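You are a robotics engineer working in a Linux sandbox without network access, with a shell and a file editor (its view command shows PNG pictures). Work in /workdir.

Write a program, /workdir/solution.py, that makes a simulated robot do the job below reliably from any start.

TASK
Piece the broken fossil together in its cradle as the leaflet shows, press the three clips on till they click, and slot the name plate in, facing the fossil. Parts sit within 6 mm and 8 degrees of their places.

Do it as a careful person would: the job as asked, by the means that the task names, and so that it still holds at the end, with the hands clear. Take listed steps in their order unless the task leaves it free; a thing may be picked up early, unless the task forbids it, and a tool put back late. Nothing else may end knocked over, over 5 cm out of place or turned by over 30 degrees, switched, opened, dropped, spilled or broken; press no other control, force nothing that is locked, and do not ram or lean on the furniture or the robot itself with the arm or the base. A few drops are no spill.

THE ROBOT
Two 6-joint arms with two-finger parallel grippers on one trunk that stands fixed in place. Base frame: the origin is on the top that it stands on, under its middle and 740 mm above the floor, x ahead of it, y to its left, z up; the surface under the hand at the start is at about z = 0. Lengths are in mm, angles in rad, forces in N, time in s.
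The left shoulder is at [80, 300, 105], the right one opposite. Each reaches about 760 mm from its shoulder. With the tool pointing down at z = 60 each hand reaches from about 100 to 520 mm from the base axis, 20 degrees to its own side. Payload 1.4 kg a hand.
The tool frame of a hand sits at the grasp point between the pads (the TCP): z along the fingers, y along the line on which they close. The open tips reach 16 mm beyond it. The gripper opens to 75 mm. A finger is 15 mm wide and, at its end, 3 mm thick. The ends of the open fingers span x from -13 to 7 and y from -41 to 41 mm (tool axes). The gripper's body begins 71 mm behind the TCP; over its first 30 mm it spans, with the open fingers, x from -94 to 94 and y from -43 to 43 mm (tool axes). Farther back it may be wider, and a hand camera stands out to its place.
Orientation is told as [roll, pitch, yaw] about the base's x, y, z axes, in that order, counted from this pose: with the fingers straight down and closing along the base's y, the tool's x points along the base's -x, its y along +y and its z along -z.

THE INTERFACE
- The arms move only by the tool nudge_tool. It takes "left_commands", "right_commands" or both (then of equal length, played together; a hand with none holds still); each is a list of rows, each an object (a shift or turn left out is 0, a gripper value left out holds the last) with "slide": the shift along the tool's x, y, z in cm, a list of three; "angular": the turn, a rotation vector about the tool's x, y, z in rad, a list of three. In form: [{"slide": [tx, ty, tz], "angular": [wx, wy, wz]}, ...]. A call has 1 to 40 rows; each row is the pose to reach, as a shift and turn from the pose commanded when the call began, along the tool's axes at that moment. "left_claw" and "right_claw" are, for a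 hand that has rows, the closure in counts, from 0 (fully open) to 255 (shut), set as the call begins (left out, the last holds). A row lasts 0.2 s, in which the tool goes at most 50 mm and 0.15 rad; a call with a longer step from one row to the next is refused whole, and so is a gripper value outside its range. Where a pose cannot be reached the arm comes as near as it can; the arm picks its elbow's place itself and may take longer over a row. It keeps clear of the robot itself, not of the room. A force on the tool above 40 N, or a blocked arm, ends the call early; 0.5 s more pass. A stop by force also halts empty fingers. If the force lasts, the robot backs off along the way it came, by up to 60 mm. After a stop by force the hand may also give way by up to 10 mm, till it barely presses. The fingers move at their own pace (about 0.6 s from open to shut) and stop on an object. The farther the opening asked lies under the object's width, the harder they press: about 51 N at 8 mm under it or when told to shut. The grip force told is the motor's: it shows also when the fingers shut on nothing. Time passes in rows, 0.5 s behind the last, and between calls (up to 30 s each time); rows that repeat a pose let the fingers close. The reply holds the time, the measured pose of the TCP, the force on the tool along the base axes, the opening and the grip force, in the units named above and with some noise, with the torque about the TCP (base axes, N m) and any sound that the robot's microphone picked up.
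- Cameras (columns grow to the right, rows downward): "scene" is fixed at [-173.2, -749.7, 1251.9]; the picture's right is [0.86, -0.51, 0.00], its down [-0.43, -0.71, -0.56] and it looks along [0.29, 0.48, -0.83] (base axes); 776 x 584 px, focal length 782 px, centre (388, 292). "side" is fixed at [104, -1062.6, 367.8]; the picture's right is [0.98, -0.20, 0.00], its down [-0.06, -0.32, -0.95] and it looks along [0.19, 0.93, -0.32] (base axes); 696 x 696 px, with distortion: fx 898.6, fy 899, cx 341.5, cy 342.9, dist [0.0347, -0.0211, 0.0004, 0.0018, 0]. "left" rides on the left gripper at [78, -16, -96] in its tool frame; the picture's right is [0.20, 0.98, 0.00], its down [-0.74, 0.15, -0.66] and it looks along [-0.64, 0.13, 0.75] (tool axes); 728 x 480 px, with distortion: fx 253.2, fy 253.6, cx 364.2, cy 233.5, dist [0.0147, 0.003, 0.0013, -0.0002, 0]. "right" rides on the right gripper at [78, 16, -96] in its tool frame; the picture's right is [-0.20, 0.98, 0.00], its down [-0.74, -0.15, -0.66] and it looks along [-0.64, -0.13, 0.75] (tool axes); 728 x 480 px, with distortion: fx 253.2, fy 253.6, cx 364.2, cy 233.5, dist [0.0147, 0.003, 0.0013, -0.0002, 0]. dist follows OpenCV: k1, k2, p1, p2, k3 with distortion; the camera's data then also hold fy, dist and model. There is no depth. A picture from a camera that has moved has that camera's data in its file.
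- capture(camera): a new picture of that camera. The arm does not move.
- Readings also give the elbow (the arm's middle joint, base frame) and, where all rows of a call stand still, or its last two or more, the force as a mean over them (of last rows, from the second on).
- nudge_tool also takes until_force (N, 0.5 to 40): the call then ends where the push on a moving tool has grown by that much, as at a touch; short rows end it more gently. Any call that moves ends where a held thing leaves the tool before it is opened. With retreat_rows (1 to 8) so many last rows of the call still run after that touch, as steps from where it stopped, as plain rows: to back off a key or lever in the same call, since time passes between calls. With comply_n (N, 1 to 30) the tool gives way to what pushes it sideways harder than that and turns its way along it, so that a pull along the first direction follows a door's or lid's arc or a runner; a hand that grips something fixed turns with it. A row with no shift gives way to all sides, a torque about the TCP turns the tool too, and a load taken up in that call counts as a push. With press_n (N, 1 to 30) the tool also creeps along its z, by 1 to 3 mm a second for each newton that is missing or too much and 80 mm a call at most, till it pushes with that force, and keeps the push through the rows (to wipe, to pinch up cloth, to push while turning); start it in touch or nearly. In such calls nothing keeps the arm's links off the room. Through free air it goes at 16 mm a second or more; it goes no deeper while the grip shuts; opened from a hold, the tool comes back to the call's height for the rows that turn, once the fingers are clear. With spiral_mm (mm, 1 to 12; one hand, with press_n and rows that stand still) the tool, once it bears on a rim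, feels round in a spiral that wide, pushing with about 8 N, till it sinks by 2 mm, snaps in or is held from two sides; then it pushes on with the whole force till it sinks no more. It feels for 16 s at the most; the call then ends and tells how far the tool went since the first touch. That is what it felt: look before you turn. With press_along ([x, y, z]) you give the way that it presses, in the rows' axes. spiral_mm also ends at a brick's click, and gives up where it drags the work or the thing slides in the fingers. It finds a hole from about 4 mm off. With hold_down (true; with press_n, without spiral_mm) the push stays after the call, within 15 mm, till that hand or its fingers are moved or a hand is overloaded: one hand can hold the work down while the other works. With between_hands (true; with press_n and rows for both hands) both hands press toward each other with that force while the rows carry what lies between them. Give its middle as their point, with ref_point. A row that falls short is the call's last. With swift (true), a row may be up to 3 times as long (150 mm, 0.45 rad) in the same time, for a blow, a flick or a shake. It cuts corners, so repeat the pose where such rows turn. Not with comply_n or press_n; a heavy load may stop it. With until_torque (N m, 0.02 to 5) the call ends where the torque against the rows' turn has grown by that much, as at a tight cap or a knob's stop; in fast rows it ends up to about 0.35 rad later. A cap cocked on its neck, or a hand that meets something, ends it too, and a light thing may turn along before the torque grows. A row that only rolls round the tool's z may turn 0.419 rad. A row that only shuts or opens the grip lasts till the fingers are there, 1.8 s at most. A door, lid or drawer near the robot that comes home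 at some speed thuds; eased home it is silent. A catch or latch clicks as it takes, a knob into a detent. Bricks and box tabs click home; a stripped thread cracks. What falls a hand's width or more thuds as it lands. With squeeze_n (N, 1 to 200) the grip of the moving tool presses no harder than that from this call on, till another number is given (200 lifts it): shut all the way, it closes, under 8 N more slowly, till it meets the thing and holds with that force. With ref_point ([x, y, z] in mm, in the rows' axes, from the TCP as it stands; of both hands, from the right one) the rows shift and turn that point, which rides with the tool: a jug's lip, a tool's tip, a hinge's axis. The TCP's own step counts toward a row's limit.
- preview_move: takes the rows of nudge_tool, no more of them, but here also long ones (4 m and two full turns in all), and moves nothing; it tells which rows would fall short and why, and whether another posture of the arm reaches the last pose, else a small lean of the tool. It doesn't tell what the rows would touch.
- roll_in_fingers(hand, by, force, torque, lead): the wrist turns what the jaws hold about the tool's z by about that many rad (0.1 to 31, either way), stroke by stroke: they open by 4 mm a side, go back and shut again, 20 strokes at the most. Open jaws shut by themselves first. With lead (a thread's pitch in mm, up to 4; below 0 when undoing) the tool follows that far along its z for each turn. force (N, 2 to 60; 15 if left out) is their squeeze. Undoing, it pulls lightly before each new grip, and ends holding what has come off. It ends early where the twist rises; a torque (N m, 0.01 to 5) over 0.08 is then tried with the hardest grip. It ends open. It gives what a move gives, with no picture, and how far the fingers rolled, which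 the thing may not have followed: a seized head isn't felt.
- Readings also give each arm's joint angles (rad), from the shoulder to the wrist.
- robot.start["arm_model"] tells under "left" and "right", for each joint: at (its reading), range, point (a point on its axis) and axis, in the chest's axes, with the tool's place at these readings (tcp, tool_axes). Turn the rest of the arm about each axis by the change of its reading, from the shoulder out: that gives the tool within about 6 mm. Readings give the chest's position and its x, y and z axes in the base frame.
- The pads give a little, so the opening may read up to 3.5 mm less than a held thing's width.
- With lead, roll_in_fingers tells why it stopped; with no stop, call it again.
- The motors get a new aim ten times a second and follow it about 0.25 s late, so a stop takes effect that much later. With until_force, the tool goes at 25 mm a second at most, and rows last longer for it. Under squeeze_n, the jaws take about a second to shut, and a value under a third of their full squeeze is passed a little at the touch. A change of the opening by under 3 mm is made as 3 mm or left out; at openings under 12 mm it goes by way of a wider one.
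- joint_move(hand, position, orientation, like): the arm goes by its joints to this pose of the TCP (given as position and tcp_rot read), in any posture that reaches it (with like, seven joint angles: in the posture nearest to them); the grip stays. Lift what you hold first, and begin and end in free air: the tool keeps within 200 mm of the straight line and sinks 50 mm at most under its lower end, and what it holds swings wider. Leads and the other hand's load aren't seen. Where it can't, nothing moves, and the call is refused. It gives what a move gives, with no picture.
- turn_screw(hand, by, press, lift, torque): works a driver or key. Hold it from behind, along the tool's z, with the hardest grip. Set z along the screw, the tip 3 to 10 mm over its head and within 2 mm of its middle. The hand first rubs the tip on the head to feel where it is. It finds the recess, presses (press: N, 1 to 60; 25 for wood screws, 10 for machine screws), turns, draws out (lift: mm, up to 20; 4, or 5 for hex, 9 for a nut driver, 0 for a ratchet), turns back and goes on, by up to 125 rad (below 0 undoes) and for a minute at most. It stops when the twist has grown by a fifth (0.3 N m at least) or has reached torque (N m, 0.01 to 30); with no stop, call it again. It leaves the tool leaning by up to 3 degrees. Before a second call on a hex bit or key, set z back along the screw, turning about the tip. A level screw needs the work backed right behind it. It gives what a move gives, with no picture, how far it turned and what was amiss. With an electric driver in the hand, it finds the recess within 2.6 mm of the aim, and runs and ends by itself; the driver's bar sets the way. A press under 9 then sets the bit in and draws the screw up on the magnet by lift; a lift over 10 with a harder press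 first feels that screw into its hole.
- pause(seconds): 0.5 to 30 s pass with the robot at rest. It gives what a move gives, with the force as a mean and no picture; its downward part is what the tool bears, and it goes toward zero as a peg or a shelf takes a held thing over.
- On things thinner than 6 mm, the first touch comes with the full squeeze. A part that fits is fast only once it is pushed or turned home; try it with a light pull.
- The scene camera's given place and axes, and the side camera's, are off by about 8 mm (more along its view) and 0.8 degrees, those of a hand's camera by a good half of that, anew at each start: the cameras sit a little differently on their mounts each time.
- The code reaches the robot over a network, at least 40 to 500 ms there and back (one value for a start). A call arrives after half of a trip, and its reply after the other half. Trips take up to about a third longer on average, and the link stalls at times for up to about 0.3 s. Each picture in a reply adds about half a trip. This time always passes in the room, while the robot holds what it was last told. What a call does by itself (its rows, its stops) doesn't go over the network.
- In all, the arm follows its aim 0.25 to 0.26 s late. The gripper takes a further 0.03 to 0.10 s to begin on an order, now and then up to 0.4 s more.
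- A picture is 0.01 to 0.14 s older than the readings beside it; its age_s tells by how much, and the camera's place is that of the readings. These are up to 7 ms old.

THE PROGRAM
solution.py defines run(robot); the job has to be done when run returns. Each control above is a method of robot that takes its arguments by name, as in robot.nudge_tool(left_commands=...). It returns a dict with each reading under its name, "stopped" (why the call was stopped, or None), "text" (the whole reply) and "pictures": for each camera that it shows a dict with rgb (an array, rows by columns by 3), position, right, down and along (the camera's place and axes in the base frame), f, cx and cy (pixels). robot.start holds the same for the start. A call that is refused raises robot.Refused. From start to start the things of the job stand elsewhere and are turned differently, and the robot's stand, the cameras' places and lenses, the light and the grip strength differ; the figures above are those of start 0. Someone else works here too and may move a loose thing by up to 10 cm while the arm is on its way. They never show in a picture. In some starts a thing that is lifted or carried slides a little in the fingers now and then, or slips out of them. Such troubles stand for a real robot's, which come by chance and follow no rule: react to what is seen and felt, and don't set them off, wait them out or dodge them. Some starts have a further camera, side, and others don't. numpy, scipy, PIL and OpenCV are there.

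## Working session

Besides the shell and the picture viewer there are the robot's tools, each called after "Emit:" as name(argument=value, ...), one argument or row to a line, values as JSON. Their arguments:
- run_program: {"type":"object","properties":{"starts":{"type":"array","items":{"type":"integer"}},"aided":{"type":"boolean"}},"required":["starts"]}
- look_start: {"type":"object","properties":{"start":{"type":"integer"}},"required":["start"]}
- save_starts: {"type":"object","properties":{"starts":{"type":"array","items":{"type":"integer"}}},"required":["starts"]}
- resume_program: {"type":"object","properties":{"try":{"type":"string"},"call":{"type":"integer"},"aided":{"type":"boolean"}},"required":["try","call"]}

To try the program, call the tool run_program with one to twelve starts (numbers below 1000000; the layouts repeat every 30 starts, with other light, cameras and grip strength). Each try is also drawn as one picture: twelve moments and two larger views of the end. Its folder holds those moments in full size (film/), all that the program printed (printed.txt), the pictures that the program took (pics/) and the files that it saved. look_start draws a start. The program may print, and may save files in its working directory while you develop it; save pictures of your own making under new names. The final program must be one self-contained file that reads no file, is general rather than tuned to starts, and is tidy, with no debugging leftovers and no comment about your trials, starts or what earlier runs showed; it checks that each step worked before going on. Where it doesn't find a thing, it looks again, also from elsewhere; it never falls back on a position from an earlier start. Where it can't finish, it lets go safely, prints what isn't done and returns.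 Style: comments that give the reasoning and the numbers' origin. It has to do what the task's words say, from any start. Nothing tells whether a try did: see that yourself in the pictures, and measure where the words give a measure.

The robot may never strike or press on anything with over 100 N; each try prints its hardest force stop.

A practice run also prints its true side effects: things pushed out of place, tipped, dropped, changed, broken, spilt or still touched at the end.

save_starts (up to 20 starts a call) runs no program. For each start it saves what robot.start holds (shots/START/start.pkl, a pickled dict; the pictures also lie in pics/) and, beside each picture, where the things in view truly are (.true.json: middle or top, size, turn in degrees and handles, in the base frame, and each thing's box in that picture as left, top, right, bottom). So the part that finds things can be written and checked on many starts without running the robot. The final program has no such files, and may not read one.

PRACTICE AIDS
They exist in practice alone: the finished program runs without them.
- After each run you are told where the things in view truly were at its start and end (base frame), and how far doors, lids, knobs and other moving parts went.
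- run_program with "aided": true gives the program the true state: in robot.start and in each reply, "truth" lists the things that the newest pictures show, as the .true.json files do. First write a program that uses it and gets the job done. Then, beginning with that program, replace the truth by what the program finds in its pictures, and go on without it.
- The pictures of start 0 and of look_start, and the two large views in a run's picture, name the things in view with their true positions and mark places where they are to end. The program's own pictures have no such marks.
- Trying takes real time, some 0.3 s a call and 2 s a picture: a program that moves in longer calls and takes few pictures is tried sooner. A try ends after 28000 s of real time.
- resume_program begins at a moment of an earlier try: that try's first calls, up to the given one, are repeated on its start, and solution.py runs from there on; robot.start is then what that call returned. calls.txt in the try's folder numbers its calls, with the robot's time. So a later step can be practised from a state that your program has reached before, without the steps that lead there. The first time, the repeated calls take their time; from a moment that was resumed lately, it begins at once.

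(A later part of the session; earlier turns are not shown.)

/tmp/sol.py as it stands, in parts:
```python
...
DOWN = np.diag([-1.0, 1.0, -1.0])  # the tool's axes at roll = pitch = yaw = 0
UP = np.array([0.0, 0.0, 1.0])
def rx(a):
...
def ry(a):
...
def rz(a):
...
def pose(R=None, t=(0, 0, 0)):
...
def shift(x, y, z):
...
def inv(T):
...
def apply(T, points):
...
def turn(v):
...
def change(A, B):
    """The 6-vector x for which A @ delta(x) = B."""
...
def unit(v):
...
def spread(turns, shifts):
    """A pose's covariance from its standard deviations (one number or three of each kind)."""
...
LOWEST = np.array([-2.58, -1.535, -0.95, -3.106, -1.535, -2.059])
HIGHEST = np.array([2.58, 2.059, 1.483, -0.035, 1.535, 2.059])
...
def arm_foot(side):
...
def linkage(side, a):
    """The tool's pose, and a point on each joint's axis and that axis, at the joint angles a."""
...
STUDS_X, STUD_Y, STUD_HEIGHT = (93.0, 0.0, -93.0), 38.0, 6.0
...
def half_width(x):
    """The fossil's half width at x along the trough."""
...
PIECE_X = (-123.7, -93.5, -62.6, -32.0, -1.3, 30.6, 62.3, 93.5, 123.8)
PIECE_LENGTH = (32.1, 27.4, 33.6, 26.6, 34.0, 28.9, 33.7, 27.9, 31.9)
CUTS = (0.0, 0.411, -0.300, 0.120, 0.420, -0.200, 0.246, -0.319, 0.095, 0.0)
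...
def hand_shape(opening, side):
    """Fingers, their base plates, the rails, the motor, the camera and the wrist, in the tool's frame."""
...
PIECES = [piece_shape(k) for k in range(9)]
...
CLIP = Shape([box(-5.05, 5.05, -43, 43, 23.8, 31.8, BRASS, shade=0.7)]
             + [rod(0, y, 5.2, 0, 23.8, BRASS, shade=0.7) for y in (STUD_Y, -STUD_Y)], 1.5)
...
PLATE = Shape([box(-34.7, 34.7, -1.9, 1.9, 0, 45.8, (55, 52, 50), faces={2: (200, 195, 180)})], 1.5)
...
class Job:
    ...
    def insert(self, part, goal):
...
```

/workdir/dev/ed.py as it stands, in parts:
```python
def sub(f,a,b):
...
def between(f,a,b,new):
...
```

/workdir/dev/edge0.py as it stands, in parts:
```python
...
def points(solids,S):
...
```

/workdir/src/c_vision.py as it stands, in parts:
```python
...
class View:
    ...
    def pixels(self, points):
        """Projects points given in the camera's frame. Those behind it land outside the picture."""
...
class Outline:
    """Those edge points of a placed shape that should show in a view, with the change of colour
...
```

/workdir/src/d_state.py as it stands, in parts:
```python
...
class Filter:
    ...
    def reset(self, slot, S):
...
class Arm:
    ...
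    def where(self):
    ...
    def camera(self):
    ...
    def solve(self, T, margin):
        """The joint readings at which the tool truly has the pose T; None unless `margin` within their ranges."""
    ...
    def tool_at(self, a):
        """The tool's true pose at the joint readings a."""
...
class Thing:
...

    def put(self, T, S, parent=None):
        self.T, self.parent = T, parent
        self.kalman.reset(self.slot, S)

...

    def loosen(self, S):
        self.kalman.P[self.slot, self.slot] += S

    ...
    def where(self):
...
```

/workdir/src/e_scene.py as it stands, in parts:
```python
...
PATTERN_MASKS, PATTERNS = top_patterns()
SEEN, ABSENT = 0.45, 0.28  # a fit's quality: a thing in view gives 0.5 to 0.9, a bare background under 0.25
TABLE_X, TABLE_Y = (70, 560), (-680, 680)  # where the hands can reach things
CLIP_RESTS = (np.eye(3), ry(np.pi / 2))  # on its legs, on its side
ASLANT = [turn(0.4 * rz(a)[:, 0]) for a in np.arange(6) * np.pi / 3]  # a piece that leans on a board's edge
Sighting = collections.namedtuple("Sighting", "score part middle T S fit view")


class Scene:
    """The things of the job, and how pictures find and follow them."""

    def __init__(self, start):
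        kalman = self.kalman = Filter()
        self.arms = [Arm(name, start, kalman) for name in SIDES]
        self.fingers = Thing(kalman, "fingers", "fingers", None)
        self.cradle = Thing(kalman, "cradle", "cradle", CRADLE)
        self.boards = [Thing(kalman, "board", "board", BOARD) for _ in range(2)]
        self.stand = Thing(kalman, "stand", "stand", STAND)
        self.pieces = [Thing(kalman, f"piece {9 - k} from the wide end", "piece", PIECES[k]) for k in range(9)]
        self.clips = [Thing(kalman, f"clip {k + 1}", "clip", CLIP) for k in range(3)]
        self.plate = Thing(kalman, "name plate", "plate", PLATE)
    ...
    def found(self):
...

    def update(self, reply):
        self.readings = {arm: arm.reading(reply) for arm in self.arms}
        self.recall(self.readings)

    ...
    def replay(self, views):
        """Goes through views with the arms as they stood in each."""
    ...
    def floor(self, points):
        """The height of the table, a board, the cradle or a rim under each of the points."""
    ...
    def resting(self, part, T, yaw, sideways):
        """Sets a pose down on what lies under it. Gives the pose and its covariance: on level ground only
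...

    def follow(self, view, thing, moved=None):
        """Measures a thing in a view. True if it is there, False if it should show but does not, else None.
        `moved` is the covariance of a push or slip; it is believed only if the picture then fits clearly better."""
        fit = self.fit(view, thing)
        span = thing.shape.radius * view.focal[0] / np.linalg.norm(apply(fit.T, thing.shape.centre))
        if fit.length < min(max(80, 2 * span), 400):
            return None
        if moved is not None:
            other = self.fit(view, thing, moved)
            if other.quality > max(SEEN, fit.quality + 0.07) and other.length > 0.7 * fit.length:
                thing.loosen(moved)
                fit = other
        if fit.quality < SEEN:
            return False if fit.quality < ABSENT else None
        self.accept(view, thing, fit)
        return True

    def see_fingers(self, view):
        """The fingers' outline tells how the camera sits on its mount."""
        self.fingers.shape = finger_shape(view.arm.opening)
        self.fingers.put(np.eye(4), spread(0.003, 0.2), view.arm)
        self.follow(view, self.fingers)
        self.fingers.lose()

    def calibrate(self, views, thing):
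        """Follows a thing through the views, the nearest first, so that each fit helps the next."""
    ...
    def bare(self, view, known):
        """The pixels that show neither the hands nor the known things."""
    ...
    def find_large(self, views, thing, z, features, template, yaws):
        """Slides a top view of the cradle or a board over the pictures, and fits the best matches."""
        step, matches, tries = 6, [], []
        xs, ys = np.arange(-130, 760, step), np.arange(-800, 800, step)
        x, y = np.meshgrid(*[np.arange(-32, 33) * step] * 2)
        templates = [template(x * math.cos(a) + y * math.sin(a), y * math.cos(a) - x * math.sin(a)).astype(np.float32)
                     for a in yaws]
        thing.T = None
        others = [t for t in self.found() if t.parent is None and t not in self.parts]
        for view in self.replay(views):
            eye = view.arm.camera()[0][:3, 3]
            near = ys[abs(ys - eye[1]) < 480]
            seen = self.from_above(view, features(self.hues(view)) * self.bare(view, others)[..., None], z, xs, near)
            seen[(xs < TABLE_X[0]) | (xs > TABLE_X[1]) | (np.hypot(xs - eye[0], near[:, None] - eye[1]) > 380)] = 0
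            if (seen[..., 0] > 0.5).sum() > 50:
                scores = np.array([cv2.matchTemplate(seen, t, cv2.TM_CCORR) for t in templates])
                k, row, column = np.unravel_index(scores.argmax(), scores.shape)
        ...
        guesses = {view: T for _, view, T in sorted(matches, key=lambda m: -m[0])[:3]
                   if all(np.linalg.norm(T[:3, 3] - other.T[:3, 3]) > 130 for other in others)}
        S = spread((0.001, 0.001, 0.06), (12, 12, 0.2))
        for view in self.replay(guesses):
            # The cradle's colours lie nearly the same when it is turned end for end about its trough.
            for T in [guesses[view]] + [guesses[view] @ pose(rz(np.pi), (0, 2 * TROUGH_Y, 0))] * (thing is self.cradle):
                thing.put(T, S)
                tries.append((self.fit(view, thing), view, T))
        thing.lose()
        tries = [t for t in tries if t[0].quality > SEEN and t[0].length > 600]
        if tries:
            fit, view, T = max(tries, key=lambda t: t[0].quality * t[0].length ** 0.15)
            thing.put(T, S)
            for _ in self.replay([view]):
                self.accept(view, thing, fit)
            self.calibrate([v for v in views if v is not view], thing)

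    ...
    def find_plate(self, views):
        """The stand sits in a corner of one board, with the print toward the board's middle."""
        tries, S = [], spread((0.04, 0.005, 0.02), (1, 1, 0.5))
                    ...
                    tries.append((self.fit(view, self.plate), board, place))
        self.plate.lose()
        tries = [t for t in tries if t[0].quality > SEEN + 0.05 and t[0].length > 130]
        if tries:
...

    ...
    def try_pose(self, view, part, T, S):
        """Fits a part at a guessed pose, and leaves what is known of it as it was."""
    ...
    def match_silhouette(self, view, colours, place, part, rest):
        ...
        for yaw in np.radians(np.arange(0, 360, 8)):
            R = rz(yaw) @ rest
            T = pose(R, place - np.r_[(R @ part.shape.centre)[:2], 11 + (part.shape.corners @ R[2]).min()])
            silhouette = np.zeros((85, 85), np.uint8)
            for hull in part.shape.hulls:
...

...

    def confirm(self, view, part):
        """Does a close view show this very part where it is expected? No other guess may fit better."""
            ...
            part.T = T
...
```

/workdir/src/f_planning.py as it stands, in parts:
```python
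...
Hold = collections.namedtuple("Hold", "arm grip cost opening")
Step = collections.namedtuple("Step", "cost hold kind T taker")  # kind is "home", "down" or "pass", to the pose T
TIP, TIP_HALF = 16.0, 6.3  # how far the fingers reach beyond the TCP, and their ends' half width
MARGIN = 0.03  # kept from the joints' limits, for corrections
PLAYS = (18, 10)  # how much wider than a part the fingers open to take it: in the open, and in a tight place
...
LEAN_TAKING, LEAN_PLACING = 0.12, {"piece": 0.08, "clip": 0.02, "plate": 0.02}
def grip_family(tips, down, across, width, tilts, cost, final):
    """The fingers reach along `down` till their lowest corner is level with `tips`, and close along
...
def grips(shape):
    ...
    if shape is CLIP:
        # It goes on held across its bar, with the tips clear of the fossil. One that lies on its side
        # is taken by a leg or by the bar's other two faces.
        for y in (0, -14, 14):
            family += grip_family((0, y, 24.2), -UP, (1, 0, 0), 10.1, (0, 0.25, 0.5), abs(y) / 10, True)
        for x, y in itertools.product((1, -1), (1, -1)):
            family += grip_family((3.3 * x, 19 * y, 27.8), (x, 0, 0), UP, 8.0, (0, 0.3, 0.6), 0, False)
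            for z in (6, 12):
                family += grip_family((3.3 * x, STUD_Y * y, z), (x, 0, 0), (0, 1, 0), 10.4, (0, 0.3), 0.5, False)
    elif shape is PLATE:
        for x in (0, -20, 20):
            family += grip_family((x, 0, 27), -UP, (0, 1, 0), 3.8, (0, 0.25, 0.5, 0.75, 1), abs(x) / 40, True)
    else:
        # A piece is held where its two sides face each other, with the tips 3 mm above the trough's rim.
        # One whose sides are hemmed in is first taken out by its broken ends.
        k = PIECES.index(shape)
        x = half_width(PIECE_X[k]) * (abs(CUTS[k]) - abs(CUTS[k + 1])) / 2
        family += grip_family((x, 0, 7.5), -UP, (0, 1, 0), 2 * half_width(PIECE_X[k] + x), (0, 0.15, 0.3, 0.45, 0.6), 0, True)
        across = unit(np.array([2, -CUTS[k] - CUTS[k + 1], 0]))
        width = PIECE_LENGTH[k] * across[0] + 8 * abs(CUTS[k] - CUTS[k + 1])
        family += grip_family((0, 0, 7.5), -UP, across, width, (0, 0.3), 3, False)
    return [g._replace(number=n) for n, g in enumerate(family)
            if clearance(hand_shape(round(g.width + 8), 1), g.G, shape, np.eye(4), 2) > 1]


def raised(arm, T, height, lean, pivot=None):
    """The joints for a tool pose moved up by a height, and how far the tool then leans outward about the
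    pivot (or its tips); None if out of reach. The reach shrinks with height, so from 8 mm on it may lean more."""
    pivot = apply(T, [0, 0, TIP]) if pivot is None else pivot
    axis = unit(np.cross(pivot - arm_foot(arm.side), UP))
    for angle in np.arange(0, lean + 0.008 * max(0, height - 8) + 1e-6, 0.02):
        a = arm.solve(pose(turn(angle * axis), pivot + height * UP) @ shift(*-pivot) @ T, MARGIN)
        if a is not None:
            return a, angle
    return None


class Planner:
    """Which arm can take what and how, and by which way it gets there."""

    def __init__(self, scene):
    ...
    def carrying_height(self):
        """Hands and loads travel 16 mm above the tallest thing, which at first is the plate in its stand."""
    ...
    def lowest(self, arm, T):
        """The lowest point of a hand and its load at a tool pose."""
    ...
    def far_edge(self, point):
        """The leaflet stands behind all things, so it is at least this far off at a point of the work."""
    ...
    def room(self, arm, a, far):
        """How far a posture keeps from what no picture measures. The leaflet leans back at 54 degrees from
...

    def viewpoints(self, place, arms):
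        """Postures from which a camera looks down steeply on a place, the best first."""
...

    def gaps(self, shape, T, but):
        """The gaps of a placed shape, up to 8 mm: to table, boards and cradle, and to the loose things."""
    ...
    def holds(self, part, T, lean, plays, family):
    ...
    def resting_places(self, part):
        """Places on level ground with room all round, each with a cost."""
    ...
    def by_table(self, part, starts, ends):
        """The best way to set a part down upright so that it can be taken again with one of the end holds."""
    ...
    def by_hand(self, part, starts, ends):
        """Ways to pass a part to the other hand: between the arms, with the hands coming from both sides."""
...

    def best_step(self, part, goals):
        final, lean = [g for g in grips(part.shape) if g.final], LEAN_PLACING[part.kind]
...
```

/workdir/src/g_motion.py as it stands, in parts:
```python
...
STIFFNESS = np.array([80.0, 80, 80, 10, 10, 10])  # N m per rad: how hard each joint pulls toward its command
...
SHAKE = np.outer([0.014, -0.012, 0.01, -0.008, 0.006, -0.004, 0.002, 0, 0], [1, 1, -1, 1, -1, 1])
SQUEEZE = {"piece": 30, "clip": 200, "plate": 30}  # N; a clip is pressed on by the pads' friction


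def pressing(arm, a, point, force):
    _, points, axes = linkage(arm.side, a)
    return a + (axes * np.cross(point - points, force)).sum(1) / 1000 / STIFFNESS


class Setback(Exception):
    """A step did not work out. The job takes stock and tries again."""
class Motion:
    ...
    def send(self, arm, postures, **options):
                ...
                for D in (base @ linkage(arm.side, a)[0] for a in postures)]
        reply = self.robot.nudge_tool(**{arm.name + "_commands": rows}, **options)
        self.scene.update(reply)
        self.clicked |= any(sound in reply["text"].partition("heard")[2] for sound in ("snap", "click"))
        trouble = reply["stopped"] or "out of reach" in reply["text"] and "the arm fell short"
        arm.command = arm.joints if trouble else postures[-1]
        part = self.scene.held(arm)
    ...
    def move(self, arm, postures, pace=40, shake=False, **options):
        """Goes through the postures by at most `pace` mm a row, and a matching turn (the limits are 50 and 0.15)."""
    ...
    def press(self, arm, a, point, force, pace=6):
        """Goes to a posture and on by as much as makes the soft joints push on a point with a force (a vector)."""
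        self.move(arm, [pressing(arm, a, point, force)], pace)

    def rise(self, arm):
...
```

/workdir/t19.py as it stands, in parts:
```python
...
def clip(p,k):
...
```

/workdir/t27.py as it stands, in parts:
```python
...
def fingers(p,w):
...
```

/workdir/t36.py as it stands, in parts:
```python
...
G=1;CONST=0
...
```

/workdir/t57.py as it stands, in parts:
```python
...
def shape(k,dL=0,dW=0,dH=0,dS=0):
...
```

```bash
cd /workdir && cat src/c_vision.py && cat dev/trace.py dev/rec.py dev/ed.py dev/replay.py tr
```

```text
# --------------------------------------------------------------------------------------- vision

GAMMA = 1.3  # blur moves an edge toward its dark side, unless the brightness is raised to about this power


def camera_pose(picture):
    u, _, v = np.linalg.svd(np.c_[picture["right"], picture["down"], picture["along"]])
    return pose(u @ v, picture["position"])


class View:
    """A hand camera's picture, with both arms' readings at that moment."""

    def __init__(self, arm, picture, readings):
        self.arm, self.rgb, self.readings = arm, np.asarray(picture["rgb"]), readings
        self.image = cv2.GaussianBlur(self.rgb.astype(np.float32), (0, 0), 0.6)
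        self.focal = np.array([picture["f"], picture.get("fy", picture["f"])], float)
        self.middle = np.array([picture["cx"], picture["cy"]], float)
        self.distortion = np.array(picture.get("dist", np.zeros(5)), float)
        # The picture's lowest third shows little but the gripper's body.
        self.size = np.array([self.rgb.shape[1], 0.66 * self.rgb.shape[0]])

    def pixels(self, points):
        """Projects points given in the camera's frame. Those behind it land outside the picture."""
        p = np.clip(points[..., :2] / np.maximum(points[..., 2:], 1e-3), -2, 2)
        x, y = p[..., 0], p[..., 1]
        k1, k2, p1, p2, k3 = self.distortion
        r = x * x + y * y
        g = 1 + r * (k1 + r * (k2 + r * k3))
        bent = np.stack([x * g + 2 * p1 * x * y + p2 * (r + 2 * x * x), y * g + p1 * (r + 2 * y * y) + 2 * p2 * x * y], -1)
        return bent * self.focal + self.middle

    def inside(self, uv, margin=3):
        return ((uv > margin) & (uv < self.size - 1 - margin)).all(-1)

    def paint(self, shapes, grow):
        """The pixels that the placed shapes cover, widened by `grow` pixels."""
        mask = np.zeros(self.rgb.shape[:2], np.uint8)
        for shape, T in shapes:
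            for hull in shape.hulls:
                corners = apply(T, hull)
                if corners[:, 2].min() > 15:
                    cv2.fillConvexPoly(mask, cv2.convexHull(self.pixels(corners).round().astype(np.int32)), 1)
        return cv2.dilate(mask, np.ones((2 * grow + 1, 2 * grow + 1), np.uint8)) > 0

    def flatten(self, picture, T, xs, ys):
        """Resamples a picture on a grid in the plane z = 0 of the pose T (camera's frame); 0 where unseen."""
        x, y = np.meshgrid(xs, ys)
        uv = self.pixels(apply(T, np.dstack([x, y, 0 * x]))).astype(np.float32)
        uv[~self.inside(uv, 0)] = -9
        return cv2.remap(picture, uv[..., 0], uv[..., 1], cv2.INTER_LINEAR)


class Outline:
    """Those edge points of a placed shape that should show in a view, with the change of colour
    to be expected across each. `others` may hide them or lie behind them."""

    def __init__(self, view, shape, T, others):
        self.view = view
        eye = inv(T)[:3, 3]
        front = (shape.normals @ eye > shape.levels)[shape.faces]
        rim = front[:, 0] != front[:, 1]
        points = apply(T, shape.points)
        uv = view.pixels(points)
        i = np.flatnonzero(np.where(shape.smooth, rim, front.any(1)) & (points[:, 2] > 25) & (points[:, 2] < 480)
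                           & view.inside(uv))
        points, uv, steps = points[i], uv[i], shape.steps[i] @ T[:3, :3].T
        along = view.pixels(points + 0.05 * steps) - uv
        aside = unit(np.cross(points, steps)) * points[:, 2:] * (0.6 / view.focal[0])
        normal = unit(along)[:, ::-1] * [-1, 1]
        normal *= np.sign(((view.pixels(points + aside) - uv) * normal).sum(1))[:, None]
        # Rays 0.6 pixels to either side of each point tell what the edge parts. Two more, three times as
        # far out, stand for the lens's blur, which leaves little of a thin line.
        rays = np.vstack([points + k * aside for k in (1, -1, 3.3, -3.3)])
        depth, face = shape.cast(eye, rays @ T[:3, :3])
        colour = np.where(np.isfinite(depth)[:, None], shape.colours[face], TABLE)
        faces = np.tile(shape.faces[i], (4, 1))
        own = np.isfinite(depth) & ((face[:, None] == faces).any(1)
                                    | np.tile(rim[i], 4) & (shape.owner[face] == shape.owner[faces[:, 0]]))
        for other, To in others:
            nearer, face = other.cast(inv(To)[:3, 3], rays @ To[:3, :3])
            hit = nearer < depth
            depth[hit], colour[hit], own[hit] = nearer[hit], other.colours[face[hit]], False
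        own, depth = own.reshape(4, -1)[:2], depth.reshape(4, -1)[:2]
        a, b = colour.reshape(2, 2, -1, 3).mean(0) ** GAMMA
        contrast = (a - b) / (a + b)
        strong = np.linalg.norm(contrast, axis=1)
        keep = own.any(0) & (own | (depth > 0.985)).all(0) & (strong > 0.15)
        self.uv, self.normal, self.contrast = uv[keep], normal[keep], contrast[keep]
        # A point counts by the pixels that it stands for, and less where its edge is faint.
        self.weight = (np.minimum(20 * np.linalg.norm(along, axis=1), 5) * np.clip(strong / 0.5, 0.5, 1))[keep]
        self.length = self.weight.sum()
        # Edges that run across most others count more: they alone hold a long thing along its length.
        common = (self.normal.T * self.weight) @ self.normal / (self.length + 1) + 0.1 * np.eye(2)
        self.weight = self.weight * (self.normal @ np.linalg.inv(common) * self.normal).sum(1)
        # How far each point moves along its normal as the pose changes.
        slope = np.stack([((view.pixels(points[keep] + 0.01 * T[:3, k]) - self.uv) * self.normal).sum(1) * 100
                          for k in range(3)], 1)
        self.slope = np.hstack([np.cross(shape.points[i][keep], slope), slope])
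        # Light and blur also move edges by some 0.4 pixels: outward, unevenly so, and toward their dark side.
        outward = own[1, keep] * 1.0 - own[0, keep]
        place = (self.uv - view.pixels(apply(T, shape.centre))) * T[2, 3] / (view.focal[0] * shape.radius)
        self.bias = 0.4 * np.c_[outward, outward[:, None] * place, np.sign(self.contrast.sum(1))]

    def edges(self, reach, most):
        """The `most` best matching edges within `reach` pixels of each point: offsets, and strengths of 0 to 1."""
        s = np.arange(-reach - 1.5, reach + 1.51, 0.5)
        profile = 0
        for aside in (-1.2, 0, 1.2):
            at = (self.uv + aside * self.normal[:, ::-1] * [-1, 1])[:, None] + s[:, None] * self.normal[:, None]
            at = at.astype(np.float32)
            profile = profile + cv2.remap(self.view.image, at[..., 0], at[..., 1], cv2.INTER_LINEAR,
                                          borderMode=cv2.BORDER_REPLICATE) / 3
        profile = (profile + 10) ** GAMMA
        level = profile.mean(1, keepdims=True) if reach < 3 else cv2.blur(profile, (11, 1))[:, 2:-1]
        step = (profile[:, 3:] - profile[:, :-3]) / level
        # Hue counts three times as much as brightness, which shadows change too.
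        mix = self.contrast + 8 * (self.contrast - self.contrast.mean(1, keepdims=True))
        match = np.einsum("nsc,nc->ns", step, mix) / (mix * self.contrast).sum(1)[:, None]
        a, b, c = match[:, :-2], match[:, 1:-1], match[:, 2:]
        peak = np.where((b >= a) & (b > c), b, 0)
        best = np.argsort(-peak, 1)[:, :most]
        a, b, c, peak = (np.take_along_axis(v, best, 1) for v in (a, b, c, peak))
        offset = s[best + 1] + 0.75 + np.clip(0.25 * (a - c) / np.minimum(a - 2 * b + c, -1e-9), -0.5, 0.5)
        return offset, np.clip((peak - 0.08) / 0.35, 0, 1)


class Fit:
    """Fits a shape to a view's edges, from the expected pose T (camera's frame) with covariance S.

    Many starts drawn from S slide to their nearest edges at once, in ever tighter passes, so that a
    wrong edge nearby does not trap the fit. Gives the pose T, the information H about it, the length of
    outline in view (pixels) and the quality: the share of that length which lies on a matching edge."""

    def __init__(self, view, shape, T, S, others):
        self.T, self.H, self.length, self.quality = T, np.zeros((6, 6)), 0.0, 0.0
        scatter = np.linalg.cholesky(S)
        draws = np.random.default_rng(0).standard_normal((96, 6))
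        draws[0] = 0
        for final in (False, False, False, True):
            outline = Outline(view, shape, self.T, others)
            self.length = outline.length
            if outline.length < 50:
                return
            doubt = 3 * np.percentile(np.linalg.norm(outline.slope @ scatter, axis=1), 80)
            final = final or doubt < 2.5
            reach = 2.5 if final else min(max(doubt, 4), 32)
            offset, strength = outline.edges(reach, 2 if final else 3 if reach < 12 else 5)
            some = slice(None, None, 1 if final else 1 + len(offset) // 200)
            J = np.hstack([outline.slope, outline.bias]) if final else outline.slope[some]
            offset, strength, weight, n = offset[some], strength[some], outline.weight[some], J.shape[1]
            # Neighbouring pixels share their errors: 8 count as one reading, and there are 80 at the most.
            weight = weight * min(outline.length / 8, 80) / weight.sum()
            products = (J[:, :, None] * J[:, None, :]).reshape(-1, n * n)
            prior, so_far = block_diag(np.linalg.inv(S), np.eye(n - 6)), np.pad(change(T, self.T), (0, n - 6))
            x = np.zeros((1, n)) if final else draws[:24 if reach < 12 else 96] @ scatter.T
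            for width in np.geomspace(reach / 2.5, max(0.8, reach / 10), 7):
                near = strength * np.exp(-0.5 * ((offset - (x @ J.T)[..., None]) / width) ** 2)
                held = near.max(2) * weight
                goal = offset[np.arange(len(J)), near.argmax(2)]
                H = (held @ products).reshape(-1, n, n) / (0.6 * width) ** 2
                pull = (held * goal) @ J / (0.6 * width) ** 2 - prior @ so_far
                x = np.linalg.solve(H + prior, pull[..., None])[..., 0]
            best = np.argmax(3 * held.sum(1) - 0.5 * ((x + so_far) @ prior * (x + so_far)).sum(1))
            self.T, H = self.T @ delta(x[best]), H[best]
            if final:
                self.H = H[:6, :6] - H[:6, 6:] @ np.linalg.solve((H + prior)[6:, 6:], H[6:, :6])
                self.quality = held.sum() / weight.sum()
                return
            scatter = scatter * min(0.25, 8 / doubt)


def _instrument(rec, echo=False):
    import time, builtins
    out = []
    f = lambda v, p=1: '[' + ' '.join('%.*f' % (p, x) for x in np.ravel(v)) + ']'
    def say(*a):
        line = '%3d ' % len(rec.log) + ' '.join(map(str, a)); out.append(line)
        if echo: builtins.print(line)
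    globals()['print'] = lambda *a: (say('PRINT', *a), None if echo else builtins.print(len(rec.log), *a))
    def six(x): return f(np.degrees(x[:3])) + f(x[3:])
    def wrap(cls, name, before=None, after=None):
        if not hasattr(cls, name): return
        old = getattr(cls, name)
        def new(self, *a, **k):
            c = before(self, *a, **k) if before else None
            r = old(self, *a, **k)
            if after: after(self, c, r, *a, **k)
            return r
        setattr(cls, name, new)
    def inventory(job, *_):
        for t in [job.scene.cradle, *job.scene.boards, *job.scene.parts]:
            say('  ', t.name, 'MISSING' if t.T is None else f(t.middle(), 0) + ' yaw %.0f tilt %.0f' % (np.degrees(math.atan2(t.where()[1, 0], t.where()[0, 0])), np.degrees(math.acos(min(1, t.where()[2, 2])))))
    wrap(Job, 'survey', after=inventory)
    wrap(Job, 'run', after=lambda j, *_: [say('END', p.name, p.done, six(j.offset(p, j.places[p])) if p.T is not None and j.scene.cradle.T is not None else None) for p in j.places] + [say('CPU', time.process_time())])
    wrap(Job, 'install', lambda j, p: say('==== INSTALL', p.name, 't=%.0f' % next((r['time_s'] for n, k, r in rec.log[::-1] if 'time_s' in r), 0)))
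    wrap(Job, 'inspect', lambda j, p: say('==== INSPECT'))
    wrap(Job, 'find', lambda j, t, *a: say('FIND', t.name))
    wrap(Planner, 'next_step', None, lambda p, c, r, *a: say('STEP', r and (r.kind, r.hold.arm.name, '%.1f' % r.cost, f(r.hold.grip.G[:3, 2], 2), f(r.hold.grip.G[:3, 3]), f(r.T[:3, 3], 0))))
    for n in ('pick', 'set_down', 'pass_over', 'insert', 'press_on'):
        wrap(Job, n, lambda j, p, *a, n=n: say(n.upper(), p.name))
    wrap(Job, 'grasp', lambda j, arm, p, g: change(p.where() @ g.G, arm.where()), lambda j, c, r, arm, p, g: say('  grasp off', six(c), 'width %.1f of %.1f' % (arm.opening, g.width)))
    wrap(Job, 'watch', None, lambda j, c, r, p: say('  OFFSET', six(j.offset(p, j.places[p]))))
    wrap(Job, 'is_home', None, lambda j, c, r, p: say('  HOME', p.name, r, six(j.offset(p, j.places[p]))))
    last = {}
    wrap(Scene, 'fit', None, lambda s, c, r, v, t, *a: last.setdefault('fits', []).append(r))
    def b(s, v, t, *a):
        last['fits'] = []; return s.in_camera(v, t)[0], t.T
    def a(s, c, r, v, t, *x):
        if len(rec.log) > 36 and t.kind != 'fingers':
            say('    see', t.name[:8], r, ' '.join('%.2f' % q.quality for q in last['fits']), 'L%d' % last['fits'][0].length, six(change(c[0], s.in_camera(v, t)[0])) if r else '', ('inhand ' + six(change(c[1], t.T))) if r and isinstance(t.parent, Arm) else '')
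    wrap(Scene, 'follow', b, a); wrap(Scene, 'confirm', b, a)
    def sent(m, c, r, arm, postures, **k):
        r = rec.log[-1][2]
        extra = [l for l in r['text'].split('\n') if not l.startswith(('left_', 'right_', 'chest', 'taken time', 'time_s', 'left joints', 'right joints'))]
        if extra: say('    TEXT', extra)
    wrap(Motion, 'send', None, sent)
    wrap(Motion, 'settle', None, lambda m, c, r, arm, a, *x, **k: say('    settle miss', f(arm.where()[:3, 3] - arm.tool_at(a)[:3, 3]), f((arm.joints - a) * 1e3, 0)))
    wrap(Motion, 'press', None, lambda m, c, r, arm, a, pt, F, *x: say('    press', f(F), 'miss', f(arm.where()[:3, 3] - arm.tool_at(a)[:3, 3]), f(np.degrees(change(arm.tool_at(a), arm.where())[:3])), 'F', f(rec.log[-1][2][arm.name + '_contact_force']), 'spare %.2f' % spare_travel(arm.command)))
    wrap(Job, 'enter', lambda j, p, pl: last.update(enter=(j, p, pl), n=0), lambda j, c, r, p, pl: (say('  ENTERED', p.kind, last['n']), last.pop('enter')))
    def hop(m, c, r, arm, ps, *a, **k):
        if 'enter' in last and len(ps) == 4 and last['enter'][1].T is not None:
            j, p, pl = last['enter']; last['n'] += 1; say('    hop', six(j.offset(p, pl)), 'F', f(rec.log[-1][2][arm.name + '_contact_force']))
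    wrap(Motion, 'move', None, hop)
    wrap(Job, 'slide', None, lambda j, c, r, p, pl, w: say('    slide %.1f ->' % w, six(j.offset(p, pl))))
    wrap(Planner, 'route', None, lambda p, c, r, *a: len(r) > 1 and say('    via', len(r) - 1))
    return out


class _Recorder:
    def __init__(s, robot):
        s._r, s.start, s.Refused, s.log = robot, robot.start, robot.Refused, []

    @staticmethod
    def _slim(r):
        return {**r, 'pictures': {k: {a: b for a, b in p.items() if a != 'rgb'} for k, p in r.get('pictures', {}).items()}}

    def __getattr__(s, name):
        def call(**kw):
            r = getattr(s._r, name)(**kw)
            s.log.append((name, kw, s._slim(r)))
            return r
        return call


_run = run


def run(robot):
    import pickle, time
    rec = _Recorder(robot)
    out = _instrument(rec)
    try:
        _run(rec)
    finally:
        open('trace.txt', 'w').write('\n'.join(out))
        pickle.dump((rec._slim(rec.start), rec.log), open('rec.pkl', 'wb'))
def sub(f,a,b):
    f='/workdir/src/'+f if '/' not in f else f
    s=open(f).read(); assert s.count(a)==1,(f,a[:70],s.count(a)); open(f,'w').write(s.replace(a,b))
def between(f,a,b,new):
    f='/workdir/src/'+f if '/' not in f else f
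    s=open(f).read(); assert s.count(a)==1,(f,a,s.count(a)); i=s.index(a); j=s.index(b,i+1) if b else len(s); open(f,'w').write(s[:i]+new+s[j:])
"""Replays a run with its own solution.py, and keeps a record of every fit that follow/confirm made."""
import sys,glob,pickle,importlib.util,copy,os,numpy as np,cv2
sys.path[:0]=['/workdir/dev','/workdir']
from mont import mont
np.set_printoptions(precision=2,suppress=True,linewidth=170)
def module(path):
    sp=importlib.util.spec_from_file_location('runsol',path);m=importlib.util.module_from_spec(sp);sp.loader.exec_module(m);return m
class Done(BaseException): pass
class Fake:
    class Refused(Exception): pass
    def __init__(s,run,upto=1e9):
        s.start,s.rec=pickle.load(open(f'{run}/rec.pkl','rb'));s.log=[];s.upto=upto
        for k,p in s.start['pictures'].items(): p['rgb']=cv2.imread(f'{run}/pics/000_{k}.png')[:,:,::-1].copy()
        files=iter(sorted((f for f in glob.glob(f'{run}/pics/*.png') if '/000_' not in f),key=lambda f:int(f.split('/')[-1].split('_')[0])))
        for n,kw,r in s.rec:
            for k,p in r['pictures'].items(): p['file']=next(files,None)
    def __getattr__(s,name):
        def call(**kw):
            if len(s.log)>=min(len(s.rec),s.upto): raise Done
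            n,k,r=s.rec[len(s.log)];s.log.append((n,k,r))
            assert n==name,(len(s.log),n,name)
            for p in r['pictures'].values(): s.file=p['file']
            return {**r,'pictures':{c:{**p,'rgb':cv2.imread(p['file'])[:,:,::-1].copy()} for c,p in r['pictures'].items()}}
        return call
def replay(run,upto=1e9,hook=None,path=None):
    m=module(path or f'{run}/solution.py');robot=Fake(run,upto);job=m.Job(robot);m.print=lambda *a:None
    if hook: hook(m,job,robot)
    try: job.run()
    except (Done,TypeError) as e: pass
    return m,job,robot
def overlay(m,view,shape,T,others,col=(0,255,0),z=3,pad=25,also=None):
    im=cv2.resize(view.rgb[:,:,::-1],None,fx=z,fy=z,interpolation=cv2.INTER_CUBIC)
    o=m.Outline(view,shape,T,others)
    if len(o.uv):
        off,st=o.edges(2.5,1)
        for (u,v),d,s in zip(o.uv,off[:,0],st[:,0]): cv2.circle(im,(int((u+.5)*z),int((v+.5)*z)),1,col if s>.3 and abs(d)<1 else (0,0,255),-1)
    c=view.pixels(m.apply(T,shape.centre));
    return im,c*z
def crop(im,c,w,h):
    im=cv2.copyMakeBorder(im,h,h,w,w,0);x,y=int(c[0])+w,int(c[1])+h;return im[y-h//2:y+h//2,x-w//2:x+w//2].copy()
def label(im,t): cv2.putText(im,t,(4,14),0,.5,(255,255,255),3);cv2.putText(im,t,(4,14),0,.5,(0,0,0),1);return im
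def grid(ims,n,f='/workdir/v/a.png'):
    ims=list(ims)+[np.zeros_like(ims[0])]*(-len(ims)%n)
    cv2.imwrite(f,np.vstack([np.hstack(ims[i:i+n]) for i in range(0,len(ims),n)]))
def show(run,calls,kinds=None,w=480,h=400,n=3,z=3,path=None):
    ims=[]
    def hook(m,job,robot):
        for name in ('follow','confirm'):
            def new(s,view,thing,*a,old=getattr(m.Scene,name)):
                r=old(s,view,thing,*a)
                if len(robot.log) in calls and (thing.kind in kinds if kinds else thing in s.parts) and thing.T is not None:
                    im,c=overlay(m,view,thing.shape,s.in_camera(view,thing)[0],s.around(view,thing),z=z)
                    if 0<c[0]<728*z and 0<c[1]<480*z: ims.append(label(crop(im,c,w,h),'%d %s %s'%(len(robot.log),thing.name[:8],r)))
                return r
            setattr(m.Scene,name,new)
    replay(run,max(calls),hook,path);grid(ims,n)
def whole(run,calls,kinds,box=(100,0,628,320),z=2,n=1,path=None):
    ims={}
    def hook(m,job,robot):
        for name in ('follow','confirm'):
            def new(s,view,thing,*a,old=getattr(m.Scene,name)):
                r=old(s,view,thing,*a)
                if len(robot.log) in calls:
                    im=cv2.resize(view.rgb[:,:,::-1],None,fx=z,fy=z,interpolation=cv2.INTER_CUBIC)
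                    for t in s.found():
                        if t.kind in kinds:
                            o=m.Outline(view,t.shape,s.in_camera(view,t)[0],s.around(view,t))
                            if len(o.uv):
                                off,st=o.edges(2.5,1)
                                for (u,v),d,q in zip(o.uv,off[:,0],st[:,0]): cv2.circle(im,(int((u+.5)*z),int((v+.5)*z)),1,(0,255,0) if q>.3 and abs(d)<1 else (0,0,255),-1)
                    ims[len(robot.log)]=label(im[box[1]*z:box[3]*z,box[0]*z:box[2]*z].copy(),str(len(robot.log)))
                return r
            setattr(m.Scene,name,new)
    replay(run,max(calls),hook,path);grid(list(ims.values()),n)
#!/bin/bash
# tr RUN FROM TO : trace lines between call numbers, without routine sightings
awk -v a=${2:-0} -v b=${3:-99999} '$1>=a && $1<=b' runs/$1/trace.txt | grep -v -E "see (cradle|board) True" | cut -c1-${W:-170}
```

```bash
cd /workdir && cp -r src src_015 && cat > e1.py <<'EOF'
import sys; sys.path.insert(0,'dev')
from ed import *
# ---- state
between('d_state.py','    def put(self, T, S, parent=None):','    def loosen(','''    def put(self, T, S=np.eye(6), parent=None):
        self.T, self.parent = T, parent
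        self.kalman.reset(self.slot, S)

    def lose(self):
        if self.T is not None:
            self.last_seen = self.where()
        self.put(None)
        self.done = False

''')
# ---- vision
sub('c_vision.py','''        self.uv, self.normal, self.contrast = uv[keep], normal[keep], contrast[keep]
''','''        self.points, self.uv, self.normal, self.contrast = points[keep], uv[keep], normal[keep], contrast[keep]
''')
sub('c_vision.py','''        slope = np.stack([((view.pixels(points[keep] + 0.01 * T[:3, k])''','''        slope = np.stack([((view.pixels(self.points + 0.01 * T[:3, k])''')
sub('c_vision.py','''        outward = own[1, keep] * 1.0 - own[0, keep]
''','''        outward = self.outward = own[1, keep] * 1.0 - own[0, keep]
''')
# ---- scene
sub('e_scene.py','''SEEN, ABSENT = 0.45, 0.28  # a fit's quality: a thing in view gives 0.5 to 0.9, a bare background under 0.25
''','''# A fit's quality: a thing in view gives 0.5 to 0.9, a bare background under 0.25. Between the fingers
# or under them, their shadows take some of it away.
SEEN, SHADED, ABSENT = 0.45, 0.34, 0.28
''')
sub('e_scene.py','''Sighting = collections.namedtuple("Sighting", "score part middle T S fit view")
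''','''Sighting = collections.namedtuple("Sighting", "score part middle T S fit view")


def rests(shape):
    """The turns in which a part can lie on level ground: a piece on any of its six faces."""
    downs = ([-UP, UP, (1, 0, 0)] if shape is CLIP else [-UP, (0, 1, 0), (0, -1, 0)] if shape is PLATE
             else [-UP, UP, *shape.normals[[0, 1, 2, 12]]])
    levels = unit(np.cross(downs, np.ones(3)))
    return [np.array([level, np.cross(level, down), np.negative(down)]) for level, down in zip(levels, downs)]


def laid(shape, R):
    """The pose with the turn R in which a shape lies on the ground, its middle over the origin."""
    return pose(R, -np.r_[(R @ shape.centre)[:2], (shape.corners @ R[2]).min()])
''')
sub('e_scene.py','''    def update(self, reply):''','''    def forget(self, ground):
        """A board or the cradle is lost, with what sits loosely in it."""
        for rider in [self.stand, *self.parts]:
            if rider.parent is ground and not rider.done:
                rider.lose()
        ground.lose()

    def update(self, reply):''')
sub('e_scene.py','def follow(self, view, thing, moved=None):','def follow(self, view, thing, moved=None, enough=SEEN):')
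sub('e_scene.py','other.quality > max(SEEN, fit.quality + 0.07)','other.quality > max(enough, fit.quality + 0.07)')
sub('e_scene.py','''        if fit.quality < SEEN:
            return False if''','''        if fit.quality < enough:
            return False if''')
sub('e_scene.py','self.fingers.lose()','self.fingers.put(None)')
sub('e_scene.py','''        thing.T = None
        others =''','''        others =''')
sub('e_scene.py','''        thing.lose()
        tries =''','''        thing.put(None)
        tries =''')
sub('e_scene.py','''        self.plate.lose()
        tries =''','''        self.plate.put(None)
        tries =''')
sub('e_scene.py','''            R = rz(yaw) @ rest
            T = pose(R, place - np.r_[(R @ part.shape.centre)[:2], 11 + (part.shape.corners @ R[2]).min()])
''','''            T = shift(*(place - 11 * UP)) @ laid(part.shape, rz(yaw) @ rest)
''')
sub('e_scene.py','''    def confirm(self, view, part):''','''    def scan(self, view, part, place):
        """Slides a part's silhouette over the ground within 70 mm of a place, in each way of resting and at
        each yaw. Gives for each rest the poses along whose rim the colour changes most."""
        C, guesses = view.arm.camera()[0], []
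        spots = place + np.mgrid[-70:71:2.5, -70:71:2.5, :1].reshape(3, -1).T
        spots[:, 2] = self.floor(spots)
        middle = spots[len(spots) // 2]
        free = self.bare(view, [t for t in self.found() if t not in [self.cradle, *self.boards]])
        picture = np.dstack([np.log(cv2.GaussianBlur(view.image, (0, 0), 1.2) + 10), free])
        picture[round(view.size[1]):] = 0
        for rest in rests(part.shape):
            best = []
            for yaw in np.radians(np.arange(0, 360, 12)):
                T = laid(part.shape, rz(yaw) @ rest)
                outline = Outline(view, part.shape, inv(C) @ shift(*middle) @ T, [])
                rim = np.flatnonzero(outline.outward)
                rim = rim[::1 + len(rim) // 40]
                if len(rim) > 10:
                    uv = view.pixels(outline.points[rim] + ((spots - middle) @ C[:3, :3])[:, None])
                    outer, inner = (cv2.remap(picture, (uv + s * outline.normal[rim] * outline.outward[rim, None])
                                              .astype(np.float32), None, cv2.INTER_LINEAR) for s in (3, -3))
                    step = np.tanh(1.5 * np.linalg.norm((outer - inner)[..., :3], axis=2))
                    scores = (step * outer[..., 3] * inner[..., 3]) @ outline.weight[rim] / outline.weight[rim].sum()
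                    best.append((scores.max(), shift(*spots[scores.argmax()]) @ T))
            guesses += [T for _, T in sorted(best, key=lambda g: -g[0])[:8]]
        return guesses

    def search_fallen(self, views, part, place):
        """Looks near a place for a part that may lie anyhow. Its faces look much alike, so a pose counts
        only if it fits in views from several sides."""
        guesses, S = [], spread(0.04, 2)
        for view in self.replay(views):
            for T in self.scan(view, part, place):
                fit = self.try_pose(view, part, *self.resting(part, T, 0.1, 2.5))
                guesses.append((fit.quality * (fit.length > 90), view.arm.camera()[0] @ fit.T))
        guesses = [T for quality, T in sorted(guesses, key=lambda g: -g[0])[:24] if quality > SHADED]
        fits = [[self.try_pose(view, part, T, S) for T in guesses] for view in self.replay(views)]
        lengths = np.array([[min(fit.length, 120) for fit in row] for row in fits])
        scores = (lengths * [[fit.quality for fit in row] for row in fits]).sum(0) / np.maximum(lengths.sum(0), 240)
        if guesses and scores.max() > SEEN:
            T = guesses[scores.argmax()]
            # The plate's outline is the same upside down. It is taken to have fallen by the shorter turn.
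            if part is self.plate and part.last_seen is not None:
                flipped = T @ pose(ry(np.pi), 2 * PLATE.centre)
                T = min(T, flipped, key=lambda way: np.linalg.norm(change(part.last_seen, way)[:3]))
            part.put(T, S)
            self.calibrate(views, part)

    def confirm(self, view, part):''')
# ---- planning
sub('f_planning.py','''# kind is "home", "down" or "pass", to the pose T''','''# kind is "home", "down" or "pass", to the pose T''')
between('f_planning.py','''        # It goes on held across its bar''','''    return [g._replace(number=n)''','''        # It goes on held across its bar, with the tips clear of the fossil. One that lies on its side
        # is taken by a leg or by the bar's other two faces, and one on its back by a leg.
        for y in (0, -14, 14):
            family += grip_family((0, y, 24.2), -UP, (1, 0, 0), 10.1, (0, 0.25, 0.5), abs(y) / 10, True)
        for x, y in itertools.product((1, -1), (1, -1)):
            family += grip_family((3.3 * x, 19 * y, 27.8), (x, 0, 0), UP, 8.0, (0, 0.3, 0.6), 0, False)
            for z in (6, 12):
                family += grip_family((3.3 * x, STUD_Y * y, z), (x, 0, 0), (0, 1, 0), 10.4, (0, 0.3), 0.5, False)
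        for y in (1, -1):
            family += grip_family((0, STUD_Y * y, 20), UP, (0, 1, 0), 10.4, (0, 0.3, 0.6), 0.5, False)
    elif shape is PLATE:
        # It goes in held by its faces. One that lies flat is taken by its long edges, with the tips at the ground.
        for x in (0, -20, 20):
            family += grip_family((x, 0, 27), -UP, (0, 1, 0), 3.8, (0, 0.25, 0.5, 0.75, 1), abs(x) / 40, True)
        for x, y in itertools.product((0, -12, 12), (1, -1)):
            family += grip_family((x, 1.5 * y, 22.9), (0, y, 0), UP, 45.8, (0, 0.2), 1 + abs(x) / 12, False)
    else:
        # A piece is held where its two sides face each other, with the tips 3 mm above the trough's rim.
        k = PIECES.index(shape)
        x = half_width(PIECE_X[k]) * (abs(CUTS[k]) - abs(CUTS[k + 1])) / 2
        width = 2 * half_width(PIECE_X[k] + x)
        family += grip_family((x, 0, 7.5), -UP, (0, 1, 0), width, (0, 0.15, 0.3, 0.45, 0.6), 0, True)
        # One that has toppled is taken by the same sides from an end or from below, or by its top and bottom.
        for down in np.array([(1, 0, 0), (-1, 0, 0), (0, 0, 1)]):
            family += grip_family((x, 0, 8) + 3 * down, down, (0, 1, 0), width, (0, 0.3, 0.5, 0.65), 1, False)
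        for down in np.array([(1, 0, 0), (-1, 0, 0), (0, 1, 0), (0, -1, 0)]):
            family += grip_family((0, 0, 10.4) + 4 * down, down, UP, 20.8, (0, 0.35), 2, False)
        # One whose sides are hemmed in is first taken out by its broken ends.
        across = unit(np.array([2, -CUTS[k] - CUTS[k + 1], 0]))
        width = PIECE_LENGTH[k] * across[0] + 8 * abs(CUTS[k] - CUTS[k + 1])
        family += grip_family((0, 0, 7.5), -UP, across, width, (0, 0.3), 3, False)
''')
between('f_planning.py','def raised(','class Planner','''def raised(arm, T, height, lean, pivot=None):
    """The joints for a tool pose moved up by a height, and how far the tool then leans outward about the
    pivot (or its tips); None if out of reach. The reach shrinks with height, so from 8 mm on it may lean more.
    The first 25 mm go along the pads' plane, so that slanting fingers pass the part between them."""
    pivot = apply(T, [0, 0, TIP]) if pivot is None else pivot
    axis = unit(np.cross(pivot - arm_foot(arm.side), UP))
    way = np.r_[-T[:2, 1] * T[2, 1] / max(1 - T[2, 1] ** 2, 0.5) * min(height, 25), height]
    for angle in np.arange(0, lean + 0.008 * max(0, height - 8) + 1e-6, 0.02):
        a = arm.solve(pose(turn(angle * axis), pivot + way) @ shift(*-pivot) @ T, MARGIN)
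        if a is not None:
            return a, angle
    return None


''')
between('f_planning.py','    def viewpoints(','    def gaps(','''    def viewpoints(self, place, arms, axis):
        """Postures from which a camera looks down steeply on a place, the best first: from along an axis if given."""
        options, yaws = [], (0, 0.7, -0.7, 1.4, -1.4, 1.9, -1.9)
        for arm, yaw, pitch, back in itertools.product(arms, yaws, (0, 0.3), (35, -15)):
            x, y, _ = place - arm_foot(arm.side)
            T = pose(rz(math.atan2(y, x) + yaw) @ ry(pitch) @ DOWN, place) @ shift(-back, 0, 0)
            T = shift(*-(130 * T[:3, 2] / -T[2, 2])) @ T
            posture = raised(arm, T, 0, 0.5, place)
            if posture and self.room(arm, posture[0], self.far_edge(place)) > 0:
                if self.lowest(arm, arm.tool_at(posture[0])) > self.carrying_height():
                    askew = 0 if axis is None else abs(T[:3, 1] @ axis)
                    cost = 0.2 * abs(yaw) + pitch + 2 * posture[1] + 0.3 * (back < 0) + 2 * askew ** 2
                    options.append((cost, arm, posture[0]))
        return [option[1:] for option in sorted(options, key=lambda o: o[0])]

''')
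between('f_planning.py','    def best_step(',None,'''    def by_tipping(self, part, starts):
        """A way to set a part down as nearly upright as the hand can tilt. Let go, it tips onto the nearest face."""
        options = []
        for hold, pitch, roll in itertools.product(starts, np.arange(-7, 8) / 10, (0, -0.35, 0.35, -0.7, 0.7)):
            T = laid(part.shape, ry(pitch) @ rx(roll) @ DOWN @ hold.grip.G[:3, :3].T)
            hand = hand_shape(round(hold.grip.width + PLAYS[1]), hold.arm.side)
            if apply(T @ hold.grip.G, hand.corners)[:, 2].min() > 0:
                options.append((hold.cost + 10 * math.acos(min(1, T[2, 2])) + 3 * (pitch ** 2 + roll ** 2), hold, T))
        places = sorted(self.resting_places(part), key=lambda p: p[1] + np.linalg.norm(p[0] - part.middle()) / 500)
        for cost, hold, T in sorted(options, key=lambda o: o[0])[:30]:
            for (place, _), yaw in itertools.product(places[:60:3], np.radians(range(0, 360, 30))):
                goal = pose(rz(yaw), place) @ T
                if self.hold(hold.arm, part, goal, hold.grip, 0, PLAYS[1:]):
                    return Step(cost, hold, "down", goal, None)
        return None

    def starts(self, part):
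        """The holds with which a part can be taken where it lies, or the one that it is in."""
        if isinstance(part.parent, Arm):
            return [Hold(part.parent, part.grip._replace(G=inv(part.T), cost=0), 0, None)]
        return self.holds(part, part.where(), LEAN_TAKING, PLAYS, grips(part.shape))

    def best_step(self, part, goals):
        final, lean = [g for g in grips(part.shape) if g.final], LEAN_PLACING[part.kind]
        starts, steps = self.starts(part), []
        for start, goal in itertools.product(starts, goals):
            end = start.grip.final and self.hold(start.arm, part, goal, start.grip, lean, (1,))
            if end:
                steps.append(Step(start.cost + end.cost, start, "home", goal, None))
        if starts and min((s.cost for s in steps), default=np.inf) > 5:
            ends = sorted((h for goal in goals for h in self.holds(part, goal, lean, (1,), final)), key=lambda h: h.cost)
            if part.kind != "plate":
                steps += self.by_table(part, starts, ends)
            if part.kind != "piece" and not steps:
                anyhow = [Hold(arm, grip, grip.cost, None) for arm in self.scene.arms for grip in final]
                steps = self.by_hand(part, starts, ends) or self.by_hand(part, starts, anyhow)
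        return min(steps, key=lambda s: s.cost, default=None)

    def next_step(self, part, goals):
        """How to hold a part and where to bring it next, on its way to one of the goals; with no goals, just
        to a free place. None if there is no way."""
        for direct, self.daring in itertools.product((True, False) if goals else (False,), range(4)):
            step = self.best_step(part, goals) if direct else self.by_tipping(part, self.starts(part))
            if step is not None:
                return step
        return None
''')
# ---- motion
sub('g_motion.py','''SQUEEZE = {"piece": 30, "clip": 200, "plate": 30}  # N; a clip is pressed on by the pads' friction
''','''SQUEEZE = {"piece": 30, "clip": 200, "plate": 200}  # N; clips and plate are pushed home by the pads' friction
''')
between('g_motion.py','def pressing(','class Setback','')
sub('g_motion.py','''        reply = self.robot.nudge_tool(**{arm.name + "_commands": rows}, **options)
''','''        try:
            reply = self.robot.nudge_tool(**{arm.name + "_commands": rows}, **options)
        except self.robot.Refused as refusal:
            raise Setback(f"a move was refused ({refusal})") from None
''')
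sub('g_motion.py','''        self.move(arm, [pressing(arm, a, point, force)], pace)
''','''        _, points, axes = linkage(arm.side, a)
        torques = (axes * np.cross(point - points, force)).sum(1) / 1000
        self.move(arm, [np.clip(a + torques / STIFFNESS, LOWEST, HIGHEST)], pace)
''')
EOF
python e1.py && grep -n "pressing" src/*.py dev/*.py | head
```

```text
(no output)
```

```bash
cd /workdir && diff -rq src src_015; grep -n "def " src/f_planning.py src/g_motion.py | cut -c1-110; grep -c "search_fallen" src/e_scene.py
```

```text
Files src/c_vision.py and src_015/c_vision.py differ
Files src/d_state.py and src_015/d_state.py differ
Files src/e_scene.py and src_015/e_scene.py differ
Files src/f_planning.py and src_015/f_planning.py differ
Files src/g_motion.py and src_015/g_motion.py differ
src/f_planning.py:17:def grip_family(tips, down, across, width, tilts, cost, final):
src/f_planning.py:30:def grips(shape):
src/f_planning.py:68:def raised(arm, T, height, lean, pivot=None):
src/f_planning.py:85:    def __init__(self, scene):
src/f_planning.py:90:    def shun(self, part, hold):
src/f_planning.py:94:    def standing(self, but=None):
src/f_planning.py:97:    def carrying_height(self):
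src/f_planning.py:101:    def lowest(self, arm, T):
src/f_planning.py:107:    def far_edge(self, point):
src/f_planning.py:113:    def room(self, arm, a, far):
src/f_planning.py:128:    def route(self, arm, goal, far):
src/f_planning.py:135:        def free(a):
src/f_planning.py:140:        def drawn_in(a, radius):
src/f_planning.py:155:    def viewpoints(self, place, arms, axis):
src/f_planning.py:170:    def gaps(self, shape, T, but):
src/f_planning.py:178:    def effort(self, arm, T, grip, lean):
src/f_planning.py:186:    def hold(self, arm, part, T, grip, lean, plays):
src/f_planning.py:203:    def holds(self, part, T, lean, plays, family):
src/f_planning.py:207:    def resting_places(self, part):
src/f_planning.py:220:    def by_table(self, part, starts, ends):
src/f_planning.py:222:        def few(holds):
src/f_planning.py:226:        def best(holds, T):
src/f_planning.py:243:    def by_hand(self, part, starts, ends):
src/f_planning.py:266:    def by_tipping(self, part, starts):
src/f_planning.py:282:    def starts(self, part):
src/f_planning.py:288:    def best_step(self, part, goals):
src/f_planning.py:304:    def next_step(self, part, goals):
src/g_motion.py:19:    def __init__(self, robot, scene, planner):
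src/g_motion.py:23:    def send(self, arm, postures, **options):
src/g_motion.py:43:    def move(self, arm, postures, pace=40, shake=False, **options):
src/g_motion.py:57:    def claw(self, arm, opening):
src/g_motion.py:60:    def open(self, arm, opening):
src/g_motion.py:63:    def shut(self, arm, part):
src/g_motion.py:66:    def settle(self, arm, a, pace=12, **options):
src/g_motion.py:71:    def press(self, arm, a, point, force, pace=6):
src/g_motion.py:77:    def rise(self, arm):
src/g_motion.py:85:    def travel(self, arm, goal, far=0, opening=None):
src/g_motion.py:92:    def park(self, arm):
src/g_motion.py:98:    def go(self, arm, goal, far=0, opening=None):
src/g_motion.py:103:    def look(self, arm):
1
```

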